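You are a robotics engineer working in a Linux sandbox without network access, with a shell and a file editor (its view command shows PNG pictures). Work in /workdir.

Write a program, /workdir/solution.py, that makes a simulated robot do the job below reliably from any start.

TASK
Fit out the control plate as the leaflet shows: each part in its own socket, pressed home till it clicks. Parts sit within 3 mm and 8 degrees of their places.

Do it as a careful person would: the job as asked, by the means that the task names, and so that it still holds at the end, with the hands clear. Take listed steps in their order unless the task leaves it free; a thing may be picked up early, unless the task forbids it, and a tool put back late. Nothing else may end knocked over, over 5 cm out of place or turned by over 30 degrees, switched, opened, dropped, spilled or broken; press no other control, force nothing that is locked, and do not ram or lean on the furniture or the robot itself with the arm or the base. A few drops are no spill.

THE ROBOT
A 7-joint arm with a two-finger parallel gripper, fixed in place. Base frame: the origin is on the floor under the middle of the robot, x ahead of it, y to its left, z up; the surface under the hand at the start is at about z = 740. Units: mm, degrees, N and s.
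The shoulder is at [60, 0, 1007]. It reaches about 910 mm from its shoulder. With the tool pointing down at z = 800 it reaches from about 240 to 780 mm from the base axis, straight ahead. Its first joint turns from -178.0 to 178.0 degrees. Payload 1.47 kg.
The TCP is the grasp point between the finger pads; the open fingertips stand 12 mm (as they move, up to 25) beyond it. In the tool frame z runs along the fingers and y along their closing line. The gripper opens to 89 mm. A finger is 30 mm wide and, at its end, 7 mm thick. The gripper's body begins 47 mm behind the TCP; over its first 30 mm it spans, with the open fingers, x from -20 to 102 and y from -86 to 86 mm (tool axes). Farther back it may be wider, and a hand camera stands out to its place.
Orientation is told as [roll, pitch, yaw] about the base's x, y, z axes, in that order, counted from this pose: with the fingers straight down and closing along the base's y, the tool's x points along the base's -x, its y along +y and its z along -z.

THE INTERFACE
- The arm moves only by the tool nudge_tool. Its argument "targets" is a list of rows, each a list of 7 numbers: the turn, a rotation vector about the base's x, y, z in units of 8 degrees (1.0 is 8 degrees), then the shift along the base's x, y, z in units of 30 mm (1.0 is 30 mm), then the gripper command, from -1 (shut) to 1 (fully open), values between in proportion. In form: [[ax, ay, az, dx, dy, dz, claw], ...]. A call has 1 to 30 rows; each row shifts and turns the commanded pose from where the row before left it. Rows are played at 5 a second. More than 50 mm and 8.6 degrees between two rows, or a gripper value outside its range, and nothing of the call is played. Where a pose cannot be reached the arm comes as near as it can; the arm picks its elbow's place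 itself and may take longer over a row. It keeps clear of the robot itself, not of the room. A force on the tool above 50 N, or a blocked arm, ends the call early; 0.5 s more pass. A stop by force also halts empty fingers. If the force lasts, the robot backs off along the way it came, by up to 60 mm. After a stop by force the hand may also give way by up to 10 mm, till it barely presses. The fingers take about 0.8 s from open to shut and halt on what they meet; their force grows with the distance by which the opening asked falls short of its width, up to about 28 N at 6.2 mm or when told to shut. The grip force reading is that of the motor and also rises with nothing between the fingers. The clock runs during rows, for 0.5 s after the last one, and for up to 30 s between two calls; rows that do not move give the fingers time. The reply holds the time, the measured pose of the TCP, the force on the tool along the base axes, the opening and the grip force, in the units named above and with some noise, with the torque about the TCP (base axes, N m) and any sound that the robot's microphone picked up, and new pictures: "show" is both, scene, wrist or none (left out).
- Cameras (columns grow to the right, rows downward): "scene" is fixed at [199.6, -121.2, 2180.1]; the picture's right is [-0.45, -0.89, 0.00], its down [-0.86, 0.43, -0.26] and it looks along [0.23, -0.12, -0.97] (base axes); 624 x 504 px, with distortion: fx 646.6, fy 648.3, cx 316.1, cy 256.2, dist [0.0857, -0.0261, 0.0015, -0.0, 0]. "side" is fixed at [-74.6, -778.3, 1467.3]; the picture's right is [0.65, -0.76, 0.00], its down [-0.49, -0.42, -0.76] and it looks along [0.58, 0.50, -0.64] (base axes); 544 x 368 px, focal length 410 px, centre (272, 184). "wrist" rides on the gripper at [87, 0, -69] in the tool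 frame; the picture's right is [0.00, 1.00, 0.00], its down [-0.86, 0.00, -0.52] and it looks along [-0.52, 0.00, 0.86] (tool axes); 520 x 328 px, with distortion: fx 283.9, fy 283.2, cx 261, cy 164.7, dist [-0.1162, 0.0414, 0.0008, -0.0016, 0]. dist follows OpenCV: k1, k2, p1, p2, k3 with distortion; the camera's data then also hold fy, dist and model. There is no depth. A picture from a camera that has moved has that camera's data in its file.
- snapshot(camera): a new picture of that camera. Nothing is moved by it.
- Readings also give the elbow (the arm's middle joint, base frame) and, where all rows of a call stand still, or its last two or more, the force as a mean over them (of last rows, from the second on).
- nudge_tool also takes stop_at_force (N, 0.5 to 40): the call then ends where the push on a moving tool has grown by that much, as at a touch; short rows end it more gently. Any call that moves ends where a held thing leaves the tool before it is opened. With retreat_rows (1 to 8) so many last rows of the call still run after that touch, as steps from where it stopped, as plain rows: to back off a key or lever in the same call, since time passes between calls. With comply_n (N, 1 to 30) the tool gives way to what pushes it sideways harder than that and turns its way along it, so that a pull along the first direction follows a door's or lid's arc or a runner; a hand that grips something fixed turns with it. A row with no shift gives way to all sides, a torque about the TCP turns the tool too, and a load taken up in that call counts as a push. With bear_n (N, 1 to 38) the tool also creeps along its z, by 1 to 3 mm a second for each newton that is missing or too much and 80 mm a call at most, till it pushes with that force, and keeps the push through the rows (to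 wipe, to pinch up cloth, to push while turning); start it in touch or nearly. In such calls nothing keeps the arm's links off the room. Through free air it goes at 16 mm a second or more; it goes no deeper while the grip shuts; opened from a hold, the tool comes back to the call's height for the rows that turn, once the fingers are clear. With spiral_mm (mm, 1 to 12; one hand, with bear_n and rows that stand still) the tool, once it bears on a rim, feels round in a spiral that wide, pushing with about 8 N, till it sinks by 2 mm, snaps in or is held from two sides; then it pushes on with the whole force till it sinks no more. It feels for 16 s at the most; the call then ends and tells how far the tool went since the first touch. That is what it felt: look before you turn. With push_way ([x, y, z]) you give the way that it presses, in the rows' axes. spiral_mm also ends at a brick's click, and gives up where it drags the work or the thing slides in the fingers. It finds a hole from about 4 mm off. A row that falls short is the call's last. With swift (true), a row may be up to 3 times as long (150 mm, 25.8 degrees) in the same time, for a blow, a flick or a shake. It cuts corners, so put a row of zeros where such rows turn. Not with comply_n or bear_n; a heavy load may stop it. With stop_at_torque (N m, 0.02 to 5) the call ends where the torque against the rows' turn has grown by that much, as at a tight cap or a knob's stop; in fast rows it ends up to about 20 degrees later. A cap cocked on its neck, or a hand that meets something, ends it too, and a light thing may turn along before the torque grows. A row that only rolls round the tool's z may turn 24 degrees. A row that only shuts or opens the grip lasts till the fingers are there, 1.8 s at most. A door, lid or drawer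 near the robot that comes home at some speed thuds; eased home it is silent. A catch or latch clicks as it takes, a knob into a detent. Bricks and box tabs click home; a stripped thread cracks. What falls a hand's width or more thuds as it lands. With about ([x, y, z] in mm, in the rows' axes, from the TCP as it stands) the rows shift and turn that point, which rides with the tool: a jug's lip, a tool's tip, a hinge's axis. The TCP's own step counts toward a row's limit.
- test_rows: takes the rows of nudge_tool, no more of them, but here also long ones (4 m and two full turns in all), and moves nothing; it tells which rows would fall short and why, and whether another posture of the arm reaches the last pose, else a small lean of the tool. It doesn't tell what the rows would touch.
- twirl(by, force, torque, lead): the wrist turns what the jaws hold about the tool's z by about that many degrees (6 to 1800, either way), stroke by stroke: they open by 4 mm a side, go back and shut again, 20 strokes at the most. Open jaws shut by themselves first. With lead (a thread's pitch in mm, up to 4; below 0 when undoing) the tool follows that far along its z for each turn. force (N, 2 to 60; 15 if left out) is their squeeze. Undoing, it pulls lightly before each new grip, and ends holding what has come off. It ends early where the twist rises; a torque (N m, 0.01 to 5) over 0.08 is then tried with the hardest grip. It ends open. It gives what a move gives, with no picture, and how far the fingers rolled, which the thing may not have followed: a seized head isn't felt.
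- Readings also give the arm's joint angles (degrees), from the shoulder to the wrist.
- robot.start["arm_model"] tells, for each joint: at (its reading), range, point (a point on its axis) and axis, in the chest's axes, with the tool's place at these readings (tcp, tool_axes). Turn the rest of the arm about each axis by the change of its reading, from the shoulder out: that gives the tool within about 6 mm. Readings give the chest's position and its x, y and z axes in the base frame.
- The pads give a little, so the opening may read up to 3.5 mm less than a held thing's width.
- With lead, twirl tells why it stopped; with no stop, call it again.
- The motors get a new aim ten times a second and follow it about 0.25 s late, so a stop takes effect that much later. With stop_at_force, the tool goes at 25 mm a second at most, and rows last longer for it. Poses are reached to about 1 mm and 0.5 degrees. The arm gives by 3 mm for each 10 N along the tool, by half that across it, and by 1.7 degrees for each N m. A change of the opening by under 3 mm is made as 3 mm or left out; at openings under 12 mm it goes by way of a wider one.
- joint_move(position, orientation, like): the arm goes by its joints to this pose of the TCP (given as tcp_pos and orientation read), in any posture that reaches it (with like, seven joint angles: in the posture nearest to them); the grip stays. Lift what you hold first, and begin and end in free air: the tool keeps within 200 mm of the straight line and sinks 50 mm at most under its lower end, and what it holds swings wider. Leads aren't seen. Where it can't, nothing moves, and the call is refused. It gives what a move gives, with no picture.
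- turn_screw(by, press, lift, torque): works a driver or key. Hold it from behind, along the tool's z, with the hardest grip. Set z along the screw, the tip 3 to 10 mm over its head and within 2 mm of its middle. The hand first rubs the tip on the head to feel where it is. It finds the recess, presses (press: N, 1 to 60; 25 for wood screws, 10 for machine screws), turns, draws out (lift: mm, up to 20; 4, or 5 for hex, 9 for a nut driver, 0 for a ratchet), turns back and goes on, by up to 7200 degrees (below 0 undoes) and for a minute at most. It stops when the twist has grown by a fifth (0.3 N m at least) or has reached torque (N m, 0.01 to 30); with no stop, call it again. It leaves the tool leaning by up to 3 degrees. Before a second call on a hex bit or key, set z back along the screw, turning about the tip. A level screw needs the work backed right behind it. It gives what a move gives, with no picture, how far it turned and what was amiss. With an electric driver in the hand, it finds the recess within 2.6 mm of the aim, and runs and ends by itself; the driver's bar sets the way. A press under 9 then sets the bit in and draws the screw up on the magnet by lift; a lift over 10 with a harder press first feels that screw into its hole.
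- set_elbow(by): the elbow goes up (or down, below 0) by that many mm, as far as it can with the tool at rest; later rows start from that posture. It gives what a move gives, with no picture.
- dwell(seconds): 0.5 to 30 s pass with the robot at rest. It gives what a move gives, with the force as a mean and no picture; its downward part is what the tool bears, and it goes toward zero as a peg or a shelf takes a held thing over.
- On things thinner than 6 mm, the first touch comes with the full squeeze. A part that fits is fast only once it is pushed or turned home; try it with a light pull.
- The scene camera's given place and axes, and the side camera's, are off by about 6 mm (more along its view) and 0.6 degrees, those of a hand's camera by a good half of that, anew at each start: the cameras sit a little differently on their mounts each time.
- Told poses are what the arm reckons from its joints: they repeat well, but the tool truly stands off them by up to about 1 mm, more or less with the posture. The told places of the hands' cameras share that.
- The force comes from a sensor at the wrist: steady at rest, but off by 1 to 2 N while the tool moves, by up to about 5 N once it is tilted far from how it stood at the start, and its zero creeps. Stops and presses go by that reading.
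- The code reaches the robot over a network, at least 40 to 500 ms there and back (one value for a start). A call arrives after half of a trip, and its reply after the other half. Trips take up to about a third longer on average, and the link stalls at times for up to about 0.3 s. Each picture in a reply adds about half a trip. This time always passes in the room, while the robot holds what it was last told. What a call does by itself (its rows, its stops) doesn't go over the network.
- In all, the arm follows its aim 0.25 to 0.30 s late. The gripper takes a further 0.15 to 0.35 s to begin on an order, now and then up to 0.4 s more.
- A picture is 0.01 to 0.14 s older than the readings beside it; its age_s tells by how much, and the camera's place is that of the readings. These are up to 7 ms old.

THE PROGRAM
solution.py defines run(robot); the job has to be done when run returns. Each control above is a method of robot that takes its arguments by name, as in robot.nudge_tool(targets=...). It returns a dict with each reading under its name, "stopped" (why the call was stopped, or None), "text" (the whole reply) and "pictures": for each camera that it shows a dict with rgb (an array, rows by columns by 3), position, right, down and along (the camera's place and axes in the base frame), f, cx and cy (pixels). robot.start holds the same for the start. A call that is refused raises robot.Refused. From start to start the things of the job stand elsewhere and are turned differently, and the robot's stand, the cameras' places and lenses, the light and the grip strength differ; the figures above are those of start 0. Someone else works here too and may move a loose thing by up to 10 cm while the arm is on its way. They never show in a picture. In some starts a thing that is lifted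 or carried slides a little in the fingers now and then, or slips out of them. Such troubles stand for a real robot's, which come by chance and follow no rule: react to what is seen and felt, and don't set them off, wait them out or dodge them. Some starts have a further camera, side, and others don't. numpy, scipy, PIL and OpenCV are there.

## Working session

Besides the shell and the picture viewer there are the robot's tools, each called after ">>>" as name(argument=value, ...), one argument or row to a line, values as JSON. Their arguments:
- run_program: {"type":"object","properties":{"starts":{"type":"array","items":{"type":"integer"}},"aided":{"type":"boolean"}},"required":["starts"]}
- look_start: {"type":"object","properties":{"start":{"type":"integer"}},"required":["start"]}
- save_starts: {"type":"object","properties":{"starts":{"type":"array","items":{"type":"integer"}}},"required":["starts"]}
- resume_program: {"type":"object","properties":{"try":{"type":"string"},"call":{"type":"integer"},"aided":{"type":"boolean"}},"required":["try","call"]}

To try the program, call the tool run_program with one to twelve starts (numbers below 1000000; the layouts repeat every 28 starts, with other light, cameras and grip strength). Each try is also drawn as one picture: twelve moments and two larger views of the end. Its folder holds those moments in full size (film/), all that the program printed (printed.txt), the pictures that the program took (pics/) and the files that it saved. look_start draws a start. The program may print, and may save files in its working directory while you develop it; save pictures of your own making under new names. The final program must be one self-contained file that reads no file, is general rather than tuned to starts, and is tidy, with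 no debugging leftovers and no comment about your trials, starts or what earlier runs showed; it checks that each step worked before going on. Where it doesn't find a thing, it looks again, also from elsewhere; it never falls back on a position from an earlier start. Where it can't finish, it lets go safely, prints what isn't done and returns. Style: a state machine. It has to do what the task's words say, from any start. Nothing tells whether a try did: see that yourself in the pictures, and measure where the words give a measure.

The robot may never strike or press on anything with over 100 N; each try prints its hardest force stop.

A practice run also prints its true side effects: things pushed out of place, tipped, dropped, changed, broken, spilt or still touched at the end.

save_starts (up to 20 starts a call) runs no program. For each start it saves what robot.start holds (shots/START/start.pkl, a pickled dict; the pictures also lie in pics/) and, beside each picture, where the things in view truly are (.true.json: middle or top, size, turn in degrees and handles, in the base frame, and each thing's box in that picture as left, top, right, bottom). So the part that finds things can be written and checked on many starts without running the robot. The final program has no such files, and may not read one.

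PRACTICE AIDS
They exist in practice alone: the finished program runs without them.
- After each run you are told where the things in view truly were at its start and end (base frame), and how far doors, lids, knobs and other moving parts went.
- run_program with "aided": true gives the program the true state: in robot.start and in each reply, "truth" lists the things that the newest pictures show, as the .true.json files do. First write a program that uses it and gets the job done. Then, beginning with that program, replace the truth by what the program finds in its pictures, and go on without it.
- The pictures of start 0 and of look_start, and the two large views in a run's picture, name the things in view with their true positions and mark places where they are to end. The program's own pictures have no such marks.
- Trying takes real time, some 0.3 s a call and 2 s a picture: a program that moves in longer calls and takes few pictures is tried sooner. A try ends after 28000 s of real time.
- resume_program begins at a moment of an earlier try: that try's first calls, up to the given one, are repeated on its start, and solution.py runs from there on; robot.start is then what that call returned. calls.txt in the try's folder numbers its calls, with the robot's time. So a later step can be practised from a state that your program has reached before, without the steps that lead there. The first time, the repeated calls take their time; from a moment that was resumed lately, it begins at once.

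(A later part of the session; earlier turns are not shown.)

```bash
cd /workdir; grep -n "^# ----" solution.py; n=$(grep -n "^class State" solution.py | cut -d: -f1); echo $n; sed -n "$((n-25)),$((n+330))p" solution.py
```

```text
23:# ------------------------------------------------------------------ poses
108:# ------------------------------------------------------------------ the arm
286:# ------------------------------------------------------------------ the hand's shape and clearance
372:# ------------------------------------------------------------------ colours and pictures
500:# ------------------------------------------------------------------ solid models and their fit to pictures
797:# ------------------------------------------------------------------ the plate and its parts
1057:# ------------------------------------------------------------------ what stands where, and how to move among it
1455:# ------------------------------------------------------------------ finding things in pictures
1974:# ------------------------------------------------------------------ the job
1976
    found = max(results, key=lambda found: found.merit - 0.01 * (found.pose[2, 3] - seat[2, 3]))
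    up = np.cross(found.pose[:3, 0], seat[:3, 1]) if part.axis is X else found.pose[:3, 2]
    return found.pose[2, 3] - seat[2, 3], angle_between(up, Z), found


def notice_moves(room, view, without):
    """Updates the things that a view shows elsewhere than they were; tells whether there were any."""
    def covered(thing):
        pixels = view.project(apply(thing.at, thing.model.skin[0]))
        return (view.sample(pixels[None], sight.shown) * view.inside(pixels)).mean() < 0.6

    sight = Sight(view, room.fixed_boxes() + [without.box()])
    loose = [thing for thing in room.known(without) if thing.stands and not thing.fitted]
    unseen = [thing for thing in loose if sight.score(thing.model, nearby(thing, thing.at)).max() < 0.35]
    rest = Sight(view, room.fixed_boxes() + [thing.box() for thing in room.known() if thing not in unseen], 5)
    moved = False
    for thing in unseen:
        for score, at in sightings(thing, [rest], room)[:1]:
            if score > (0.8 if covered(thing) else 0.62) and 6 < np.linalg.norm(at[:2, 3] - thing.at[:2, 3]) < 125:
                thing.at, thing.known, moved = at, False, True
    return moved


# ------------------------------------------------------------------ the job

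class State(enum.Enum):
    SURVEY = enum.auto()
    CALIBRATE = enum.auto()
    CHOOSE = enum.auto()
    FIND = enum.auto()
    SEARCH = enum.auto()
    PLAN = enum.auto()
    APPROACH = enum.auto()
    GRASP = enum.auto()
    CARRY = enum.auto()
    SET_DOWN = enum.auto()
    LOST = enum.auto()
    INSERT = enum.auto()
    CHECK = enum.auto()
    PRESS = enum.auto()
    INSPECT = enum.auto()
    DONE = enum.auto()


MOST_SETBACKS = 24
MOST_SURVEYS = 24


class Job:
    """The state machine. Each state is the method of its name, and returns the next state."""

    def __init__(self, robot):
        self.arm = Arm(robot)
        self.room = Room(self.arm.kinematics)
        self.mount, self.bench_colour, self.calibrated = np.eye(4), None, False
        self.overviews, self.surveys, self.inspections = [], 0, 0
        self.part, self.move, self.hand, self.seat = None, None, None, None
        self.aside, self.misses = False, []
        self.searches = self.dead_ends = self.presses = 0

    def run(self):
        state = State.SURVEY
        try:
            while state is not State.DONE:
                state = getattr(self, state.name.lower())()
        except Exception as fault:
            print(f"cannot go on: {fault!r}")
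        self.finish()

    # -------------------------------------------------------------- looking and travelling

    def view(self, show="wrist"):
        arm = self.arm
        arm.play(arm.still(2), show=show)
        view = View(arm.pictures["wrist"], arm.tool, self.mount, self.bench_colour)
        view.screens = [(fingers_model(arm.opening), arm.tool)]
        self.bench_colour = view.bench if self.bench_colour is None else self.bench_colour
        return view

    def sight(self):
        """A new view to seek the part in: against the bench with all else masked or,
        if it was dropped, against all that it may lie on."""
        view, part, room = self.view(), self.part, self.room
        if part.dropped:
            return Sight(view, scenery=room.scenery(part))
        others = [thing.box() for thing in room.known(part) if thing.known and not thing.fitted]
        return Sight(view, room.fixed_boxes() + others)

    def holding(self):
        return self.hand is not None and abs(self.arm.opening - self.move.width) < 4

    def travel(self, goal):
        """Goes round and over things to a pose; tells whether it got there with what it holds."""
        arm, load, carried = self.arm, np.zeros((0, 3)), None
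        if self.hand is not None:
            carried, load = self.part, self.part.load(self.hand)
        elif arm.opening < 80 and arm.tool[2, 3] > self.room.bench + 100:
            arm.grip(FULL_OPENING)
        if max(gap(arm.tool, goal)) > 12:
            route = self.room.route(arm.joints, goal, arm.opening, self.room.obstacles(carried), load)
            if route is None or (route[0] > 1 and not arm.rise(route[0], 25)) or not arm.swing(route[1]):
                return False
        return arm.move(goal, 25) and (carried is None or self.holding())

    def look_at(self, target, distance, spin=0, leans=(10, 25, 40, 55)):
        """Goes where the hand's camera sees a point, facing so many degrees off outward."""
        tool = self.room.viewpoint(target, distance, self.outward(target) + spin, leans)
        return tool is not None and self.travel(tool)

    def outward(self, place):
        return heading(place - self.arm.kinematics.shoulder)

    def setback(self, state, why):
        """Goes on with a state after something went amiss, unless this part has had too many tries."""
        print(f"{self.part.name}: {why}")
        self.part.setbacks += 1
        if self.part.setbacks < MOST_SETBACKS:
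            return state
        self.let_go()
        return State.CHOOSE

    def let_go(self):
        """Leaves a held part on the bench, as gently as can be."""
        arm, room = self.arm, self.room
        if self.holding():
            move = Planner(room, self.part).way_down(arm.joints, self.hand, self.move.width)
            if move:
                self.travel(room.over_goal(self.part, move) @ self.hand)
        if self.hand is not None:
            self.release_below()

    def release_below(self):
        """Lowers what may still be between the fingers till it touches, and opens them.
        The part is taken to lie below them, on the face that was lowest."""
        arm, part, room = self.arm, self.part, self.room
        arm.play(arm.still(4))
        if arm.opening > 2:
            arm.feel(shifted(arm.tool, Z * (room.bench + 22 - arm.tool[2, 3])), 3, 4)
            arm.grip(arm.opening + 12)
        at = arm.tool @ inverse(self.hand)
        rest = max(part.rests(), key=lambda rest: rest[2] @ at[2, :3])
        level = turn(Z, turn_vector(at[:3, :3] @ rest.T)[2]) @ rest
        part.at = room.resting(part.model, apply(at, part.model.middle)[:2], level)
        part.known, part.dropped, self.hand = False, True, None
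        arm.rise(HOVER)

    # -------------------------------------------------------------- taking stock

    def survey(self):
        """Looks the bench over from high above, and finds the plate and the parts."""
        arm, room = self.arm, self.room
        self.surveys += 1
        if self.surveys > MOST_SURVEYS:
            return State.DONE
        if arm.tool[2, 3] < room.bench + 250 and room.plate is not None:
            self.travel(hand_pose((400, 0, room.bench + 340), 0, 20))
        self.overviews, offset = [], 11 * (self.surveys % 3 - 1)
        for k, (azimuth, reach, lean) in enumerate(((-66, 580, 33), (-22, 580, 33), (22, 580, 33), (66, 580, 33),
                                                    (30, 390, 20), (-30, 390, 20))):
            place = arm.kinematics.shoulder * (1, 1, 0) + reach * direction(azimuth + offset) + (room.bench + 360) * Z
            arm.swing([arm.joints, arm.kinematics.solve(hand_pose(place, azimuth + offset, lean))])
            self.overviews.append(self.view("both" if k in (0, 3) else "wrist"))
            if "scene" in arm.pictures:
                self.overviews.append(View(arm.pictures["scene"]))
        room.chart = Chart([Sight(view) for view in self.overviews], room.bench)
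        found = find_plate(room, [view for view in self.overviews if view.tool is not None])
        if found.support < 0.3:
            print("the plate is not found")
            return State.SURVEY
        unmoved = self.calibrated and among(found.pose, [room.plate], 5, 2) and self.hand is None
        if not unmoved:
            room.place_plate(found.pose)
        self.take_stock()
        if not unmoved:
            return State.CALIBRATE
        return State.FIND if self.part.at is not None else self.setback(State.SEARCH, "not seen")

    def take_stock(self):
        """Enters the loose things anew from the overviews. One that they do not show keeps its old place."""
        room = self.room
        for view in self.overviews:
            if view.tool is not None:
                view.pose = view.told @ self.mount
            else:
                seen = fit(room.assembly(), room.plate, [view], (15, 15, 0.1, 0.01, 0.01, 0.7), (7, 4, 2, 1)).pose
                view.pose = room.plate @ inverse(seen) @ view.pose
        loose = [thing for thing in room.holders + room.parts
                 if not thing.fitted and (thing is not self.part or self.hand is None)]
        before = [(thing.at, thing.known) for thing in loose]
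        for thing in loose:
            thing.at, thing.known = None, False
        room.chart = Chart([Sight(view) for view in self.overviews], room.bench)
        take_stock(room, self.overviews)
        for thing, (at, known) in zip(loose, before):
            if thing.at is None:
                thing.at = at
            elif known and np.linalg.norm(apply(thing.at, thing.model.middle) - apply(at, thing.model.middle)) < 12:
                thing.at, thing.known = at, True

    def calibrate(self):
        """Measures the plate's pose and the hand camera's place from views all round the plate."""
        room, views = self.room, []
        for spin, lean in ((0, 20), (75, 15), (150, -10), (0, -10), (-75, 15), (-150, -10)):
            if self.look_at(room.plate[:3, 3], 245, spin, (lean, lean + 15, lean + 30)):
                views.append(self.view())
        mount, found = fit_mount(room.assembly(), room.plate, views, self.mount) if len(views) > 2 else (None, None)
        if found is None or found.support < 0.5:
            print("the plate could not be measured")
            return State.SURVEY
        room.bench, self.mount, self.calibrated = found.pose[2, 3], mount, True
        room.place_plate(found.pose)
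        self.take_stock()
        return State.CARRY if self.hand is not None else State.CHOOSE

    # -------------------------------------------------------------- finding a part

    def choose(self):
        """Takes up the next part of the leaflet. The cover does not go over a missing fuse."""
        fuses_in = all(part.fitted for part in self.room.parts if part.axis is X)
        todo = [part for part in self.room.parts if not part.fitted and part.setbacks < MOST_SETBACKS
                and (fuses_in or part.name != "fuse cover")]
        if not todo:
            return State.INSPECT
        self.part, self.aside, self.misses = todo[0], False, []
        self.searches = self.dead_ends = self.presses = 0
        if self.part.clicked:
            self.seat = self.part.at
            return State.PRESS
        return State.FIND if self.part.at is not None else State.SURVEY

    def find(self):
        """Looks at the part from above, and from its keyed side too unless it lies as it was put out."""
        part, room = self.part, self.room
        if not self.look_at(apply(part.at, part.model.middle), 240):
            return self.setback(State.SEARCH, "cannot be looked at")
        sights = [self.sight()]
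        found = locate(part, sights, room, 150)
        if part.dropped or (found.convincing and not part.stands):
            if found.convincing:
                part.at, part.known = found.pose, False
            middle = apply(part.at, part.model.middle)
            if self.look_at(middle, 200, self.keyed_side() if found.convincing else 80, (-15, 0, 20, 45)):
                found = locate(part, sights + [self.sight()], room, 50 if found.convincing else 150)
        if not found.convincing:
            return self.setback(State.SEARCH, "not where it was")
        part.at, part.known = found.pose, True
        notice_moves(room, sights[0].view, part)
        return State.PLAN

    def keyed_side(self):
        """How many degrees off outward the side lies that tells the part's way round."""
        at = self.part.at
        outward = self.outward(at[:3, 3])
        if abs(at[2, 2]) < 0.7:
            return wrap(heading(-at[:3, 2]) - outward)
        return wrap(heading(at[:3, 1] if self.part.stands else at[:3, 0]) - outward, 180)

    def search(self):
        """Looks, in turn, round the place where the part was, over the whole bench and over the plate."""
        part, room = self.part, self.room
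        self.searches += 1
        if part.at is None or self.searches % 3 == 2:
            return State.SURVEY
        part.dropped |= self.searches > 2
        if self.searches % 3:
            places, reach = [apply(part.at, part.model.middle)], 350
        else:
            places, reach = apply(room.plate, [(-70, 0, 20), (70, 0, 20)]), 1500
        for place in places:
            sights = [self.sight() for spin in (60, -60) if self.look_at(place, 300, spin, (15, 30, 45))]
            for group in [[sight] for sight in sights] + [sights] * (part.dropped and len(sights) > 1):
                found = locate(part, group, room, reach)
                if found.convincing:
                    part.at, part.known = found.pose, False
                    return State.FIND
        return self.setback(State.SEARCH, "not found")

    # -------------------------------------------------------------- fetching it

    def plan(self):
        """Finds the part's next move. Where another part is in the way, that one is set aside first."""
        part, planner = self.part, Planner(self.room, self.part)
        self.move = planner.plan(self.arm.joints, self.aside)
        if self.move is None:
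            self.dead_ends += 1
            if self.dead_ends > 5:
                part.setbacks = MOST_SETBACKS
            elif self.dead_ends > 1 and not self.aside and (blocker := planner.blocker(self.arm.joints)):
                state = self.setback(State.FIND, f"the {blocker.name} is in the way")
                self.part, self.aside = blocker, True
                return state
            return self.setback(State.SURVEY if self.dead_ends == 3 else State.FIND, "no way to take it")
        return State.APPROACH

    def approach(self):
        """Goes over the part, and makes sure of its pose from there."""
        part, room, move = self.part, self.room, self.move
        if not self.travel(Planner(room, part).hover(part.at @ move.hand)):
            part.vain.append(part.at @ move.hand)
            return self.setback(State.FIND, "not reached")
        if self.arm.opening < 80:
            self.arm.grip(FULL_OPENING)
        sight = self.sight()
        found = confirm(part, sight, room)
        turned = part.spun_back(found.pose)
        shift, spin = gap(turned, part.at)
        if not found.convincing or shift > 25 or spin > 25:
            part.vain.append(part.at @ move.hand)
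            part.at, part.known = found.pose if found.convincing else part.at, False
            part.dropped |= bool(part.former)
            return self.setback(State.FIND, "has moved")
        if not same_turn(part, turned, found.pose):
            part.at = found.pose
            return self.setback(State.PLAN, "stands the other way round")
        part.at = turned
        moved = notice_moves(room, sight.view, part)
        return self.setback(State.PLAN, "things have shifted") if moved or shift > 5 or spin > 10 else State.GRASP

    def grasp(self):
        """Takes the part and lifts it a little. One that holds fast in its socket is home already."""
        arm, part, move = self.arm, self.part, self.move
        tool = part.at @ move.hand
        arm.aim_fingers(move.opening)
        arm.play(arm.rows(shifted(tool, Z * 42), 8) + arm.still(3))
        arm.feel(shifted(tool, Z * 8), 5, 7)
        if arm.feel(tool, 2, 6) and arm.tool[2, 3] > tool[2, 3] + 2:
            return self.give_up_grasp("the fingers met something")
        arm.settle(tool, 0.6)
        arm.grip(0)
        if abs(arm.opening - move.width) > 3:
            arm.grip(move.opening)
            return self.give_up_grasp("not gripped as meant")
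        self.hand = move.hand @ pose(apply(inverse(tool), arm.tool[:3, 3]) * (1, 0, 1))
        if not arm.feel(shifted(arm.tool, Z * LIFT), 4, 10) or not self.holding():
            return State.CARRY if self.holding() else State.LOST
        self.seat = self.room.plate @ part.seat
        if arm.tool[2, 3] > tool[2, 3] + 4 or np.linalg.norm(part.at[:3, 3] - self.seat[:3, 3]) > 2.5:
            return State.CARRY if arm.rise(10, 3) and self.holding() else State.LOST
        part.clicked = True
        return self.leave_in_socket()

    def give_up_grasp(self, why):
        self.arm.rise(HOVER)
        self.part.vain.append(self.part.at @ self.move.hand)
        self.part.known, self.part.dropped = False, True
        return self.setback(State.FIND, why)

    def goal(self):
        return self.room.plate @ self.move.goal if self.move.fits else self.move.goal

    def carry(self):
        """Takes the part over its goal, and sees how it sits in the fingers there."""
        arm, part, room, move = self.arm, self.part, self.room, self.move
        if not self.travel(room.over_goal(part, move) @ self.hand):
            return self.put_back("no way to its place") if self.holding() else State.LOST
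        view = self.view()
```

```bash
cd /workdir; n=$(grep -n "^class State" solution.py | cut -d: -f1); sed -n "$((n+331)),\$p" solution.py
```

```text
        if not self.holding():
            return State.LOST
        view.light = 0.3
        found = locate_in_hand(part, arm.tool @ inverse(self.hand), Sight(view), room, bool(self.misses))
        slid = sum(gap(found.pose, arm.tool @ inverse(self.hand)))
        self.hand, part.at = inverse(found.pose) @ arm.tool, found.pose
        view.screens.append((part.model, found.pose))
        view.light = 1.0
        if move.fits:
            plate = locate_plate(view, room)
            if plate.support < 0.3:
                return self.setback(State.SURVEY, "the plate is not where it was")
            self.seat = plate.pose @ move.goal
            room.place_plate(plate.pose)
        else:
            notice_moves(room, view, part)
        entered = shifted(self.goal() @ self.hand, Z * (min(3.5, part.depth / 2) if move.fits else 0))
        if Planner(room, part).space(entered, move.release, move.width) < (-0.7 if move.fits else 1) and part.stands:
            return self.put_back("no room for the hand")
        if slid > 9:
            return self.setback(State.CARRY, "slid in the fingers")
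        return State.INSERT if move.fits else State.SET_DOWN

    def put_back(self, why):
        """Makes for a place on the bench where the part can be gripped anew."""
        move = Planner(self.room, self.part).way_down(self.arm.joints, self.hand, self.move.width)
        if move is None:
            self.release_below()
            return self.setback(State.FIND, why)
        self.move = move
        return self.setback(State.CARRY, why)

    def set_down(self):
        arm, part = self.arm, self.part
        tool = self.goal() @ self.hand
        if not arm.feel(shifted(tool, Z * 3), 3, 5):
            arm.settle(shifted(tool, Z * 3), 0.7)
            arm.feel(shifted(tool, -Z * 12), 0.7, 2.5)
        part.former.append(self.goal())
        if "blocked" in str(arm.stopped):
            return self.put_back("the arm met something")
        arm.ease()
        if not self.holding():
            return State.LOST
        arm.grip(self.move.release)
        part.at, part.known, self.hand = self.goal(), not part.dropped, None
        arm.rise(35, 8)
        state = State.CHOOSE if self.aside else State.FIND if part.dropped else State.PLAN
        return self.setback(state, "was set down once more") if len(part.former) > 5 else state

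    def lost(self):
        self.release_below()
        return self.setback(State.FIND, "slipped out of the fingers")

    # -------------------------------------------------------------- fitting it

    def push_rows(self, tool):
        """Rows down to a pose and beyond. They bear a little towards the base, as the arm gives outward."""
        inward = -direction(self.outward(tool[:3, 3]))
        return self.arm.rows(tool, 1.2) + self.arm.rows(shifted(tool, 10 * (0.2 * inward - Z)), 1.2, tool)

    def insert(self):
        """Pushes the held part into its socket till it clicks. After a miss it aims a little aside,
        or feels round for the socket; a part that keeps missing is set down and looked at anew."""
        arm, part, clicks = self.arm, self.part, self.arm.clicks
        home = self.seat @ self.hand @ pose(X * part.lead)
        tool = shifted(home, self.likeliest_offset() - 0.3 * direction(self.outward(home[:3, 3])))
        ready = shifted(tool, Z * (part.depth + 2.5))
        arm.move(ready, 4)
        arm.settle(ready, 0.45)
        if not self.holding():
            return State.LOST
        if len(self.misses) % 3 == 2 and part.axis is not X:
            arm.play(arm.still(10), bear_n=part.push, spiral_mm=2.5, push_way=[0, 0, -1])
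        elif not (part.depth > 12 and arm.feel(shifted(tool, Z * 5), 2.5, 6)):
            arm.play(self.push_rows(tool), stop_at_force=part.push)
        off = arm.tool[:3, 3] - home[:3, 3]
        if arm.clicks == clicks and off[2] < part.catch and self.holding():
            arm.ease()
            arm.play(self.push_rows(shifted(arm.tool, -Z * 3)), stop_at_force=part.push + 6)
        arm.ease()
        part.clicked = arm.clicks > clicks
        if part.clicked or off[2] < part.catch or not self.holding():
            return self.leave_in_socket()
        arm.rise(part.depth + 7 - off[2], 3)
        self.misses.append(off)
        if len(self.misses) < 6:
            return self.setback(State.CARRY, "stayed on the rim of its socket")
        self.misses, part.dropped = [], True
        return self.put_back("does not go into its socket")

    def likeliest_offset(self):
        """Where the socket most likely is from where it was seen, given the places at which
        the part has missed it. A fuse can only miss lengthwise."""
        steps = np.linspace(-2, 2, 21)
        sideways = [0] if self.part.axis is X else steps
        places = np.array(list(itertools.product(steps, sideways, [0]))) @ self.seat[:3, :3].T
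        odds = np.exp(-(places ** 2).sum(1))
        for missed in self.misses:
            odds *= 1 - 0.9 * np.exp(-1.4 * ((places - missed)[:, :2] ** 2).sum(1))
        return places[odds.argmax()]

    def leave_in_socket(self):
        arm, part, clicks = self.arm, self.part, self.arm.clicks
        arm.grip(self.move.release)
        part.at, part.known, self.hand, self.presses = self.seat, True, None, 0
        arm.rise(HOVER, 8)
        part.clicked |= arm.clicks > clicks
        return State.CHECK

    def check(self):
        """Sees whether the part that was let go of is home."""
        part = self.part
        self.arm.grip(FULL_OPENING)
        height, lean, found = seating(part, self.seat, [Sight(self.view())], self.room)
        seen = found.support > 0.35
        if part.clicked and (self.presses or (seen and height < 2.5 and lean < 6)):
            part.fitted = True
            print(f"{part.name}: fitted")
            return State.CHOOSE
        if self.presses < 2 and (part.clicked or (seen and height < part.catch + 1)):
            return State.PRESS
        part.known, part.dropped = False, True
        return self.setback(State.FIND, "did not go home")

    def press(self):
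        """Presses the part home with the tips of the shut fingers, and feels whether its top is where it should be."""
        arm, part, clicks = self.arm, self.part, self.arm.clicks
        self.presses += 1
        planner, top = Planner(self.room, part), apply(self.seat, (*part.thumb, part.model.high[2])) + Z * tip_reach(0)
        spins = (0, 180) if part.axis is X else (0, 180, 90, -90)
        tools = [hand_pose(top, heading(self.seat[:3, 0]) + spin) for spin in spins]
        tool = min((tool for tool in tools if planner.space(tool, 0, 0) > 0), key=planner.wrist_cost, default=None)
        if tool is None or not self.travel(shifted(tool, Z * (HOVER - 10))):
            return self.setback(State.CHECK, "cannot be pressed")
        arm.grip(0)
        if not arm.feel(shifted(tool, Z * (part.catch + 3)), 4, 5):
            arm.play(self.push_rows(tool), stop_at_force=part.push + 4 * self.presses)
        height = arm.tool[2, 3] - tool[2, 3]
        arm.rise(HOVER - 10 - height, 6)
        part.clicked = (part.clicked or arm.clicks > clicks) and -3.5 < height < 2
        return State.CHECK

    # -------------------------------------------------------------- the end

    def inspect(self):
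        """Looks the plate over for parts that have come up again, to have them pressed."""
        room, self.part, sights = self.room, None, []
        self.inspections += 1
        if self.inspections > 2:
            return State.DONE
        for x, y in ((-70, 40), (70, 40), (70, -40), (-70, -40)):
            place = apply(room.plate, (x, y, 30))
            if self.look_at(place, 200, wrap(heading(room.plate[:3, 1] * y) - self.outward(place)), (-12, 0, 45, 60)):
                view = self.view()
                view.pose = room.plate @ inverse(locate_plate(view, room).pose) @ view.pose
                sights.append(Sight(view))
        doubtful = []
        for part in room.fitted():
            if sights and part.axis is not X:
                height, lean, found = seating(part, part.at, sights, room)
                doubtful += [part] * bool(height > 1.8 or lean > 5 or found.support < 0.25)
        for part in doubtful:
            print(f"{part.name}: may have come up")
            part.fitted = False
        return State.CHOOSE if doubtful else State.DONE

    def finish(self):
        """Lets go, takes the hand clear and tells how things stand."""
        if self.room.plate is not None:
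            self.let_go()
            if not self.travel(hand_pose((380, 0, self.room.bench + 260), 0)):
                self.arm.rise(80)
        left = [part.name for part in self.room.parts if not part.fitted]
        print("not done: " + ", ".join(left) if left else "all parts are fitted")


def run(robot):
    Job(robot).run()
```

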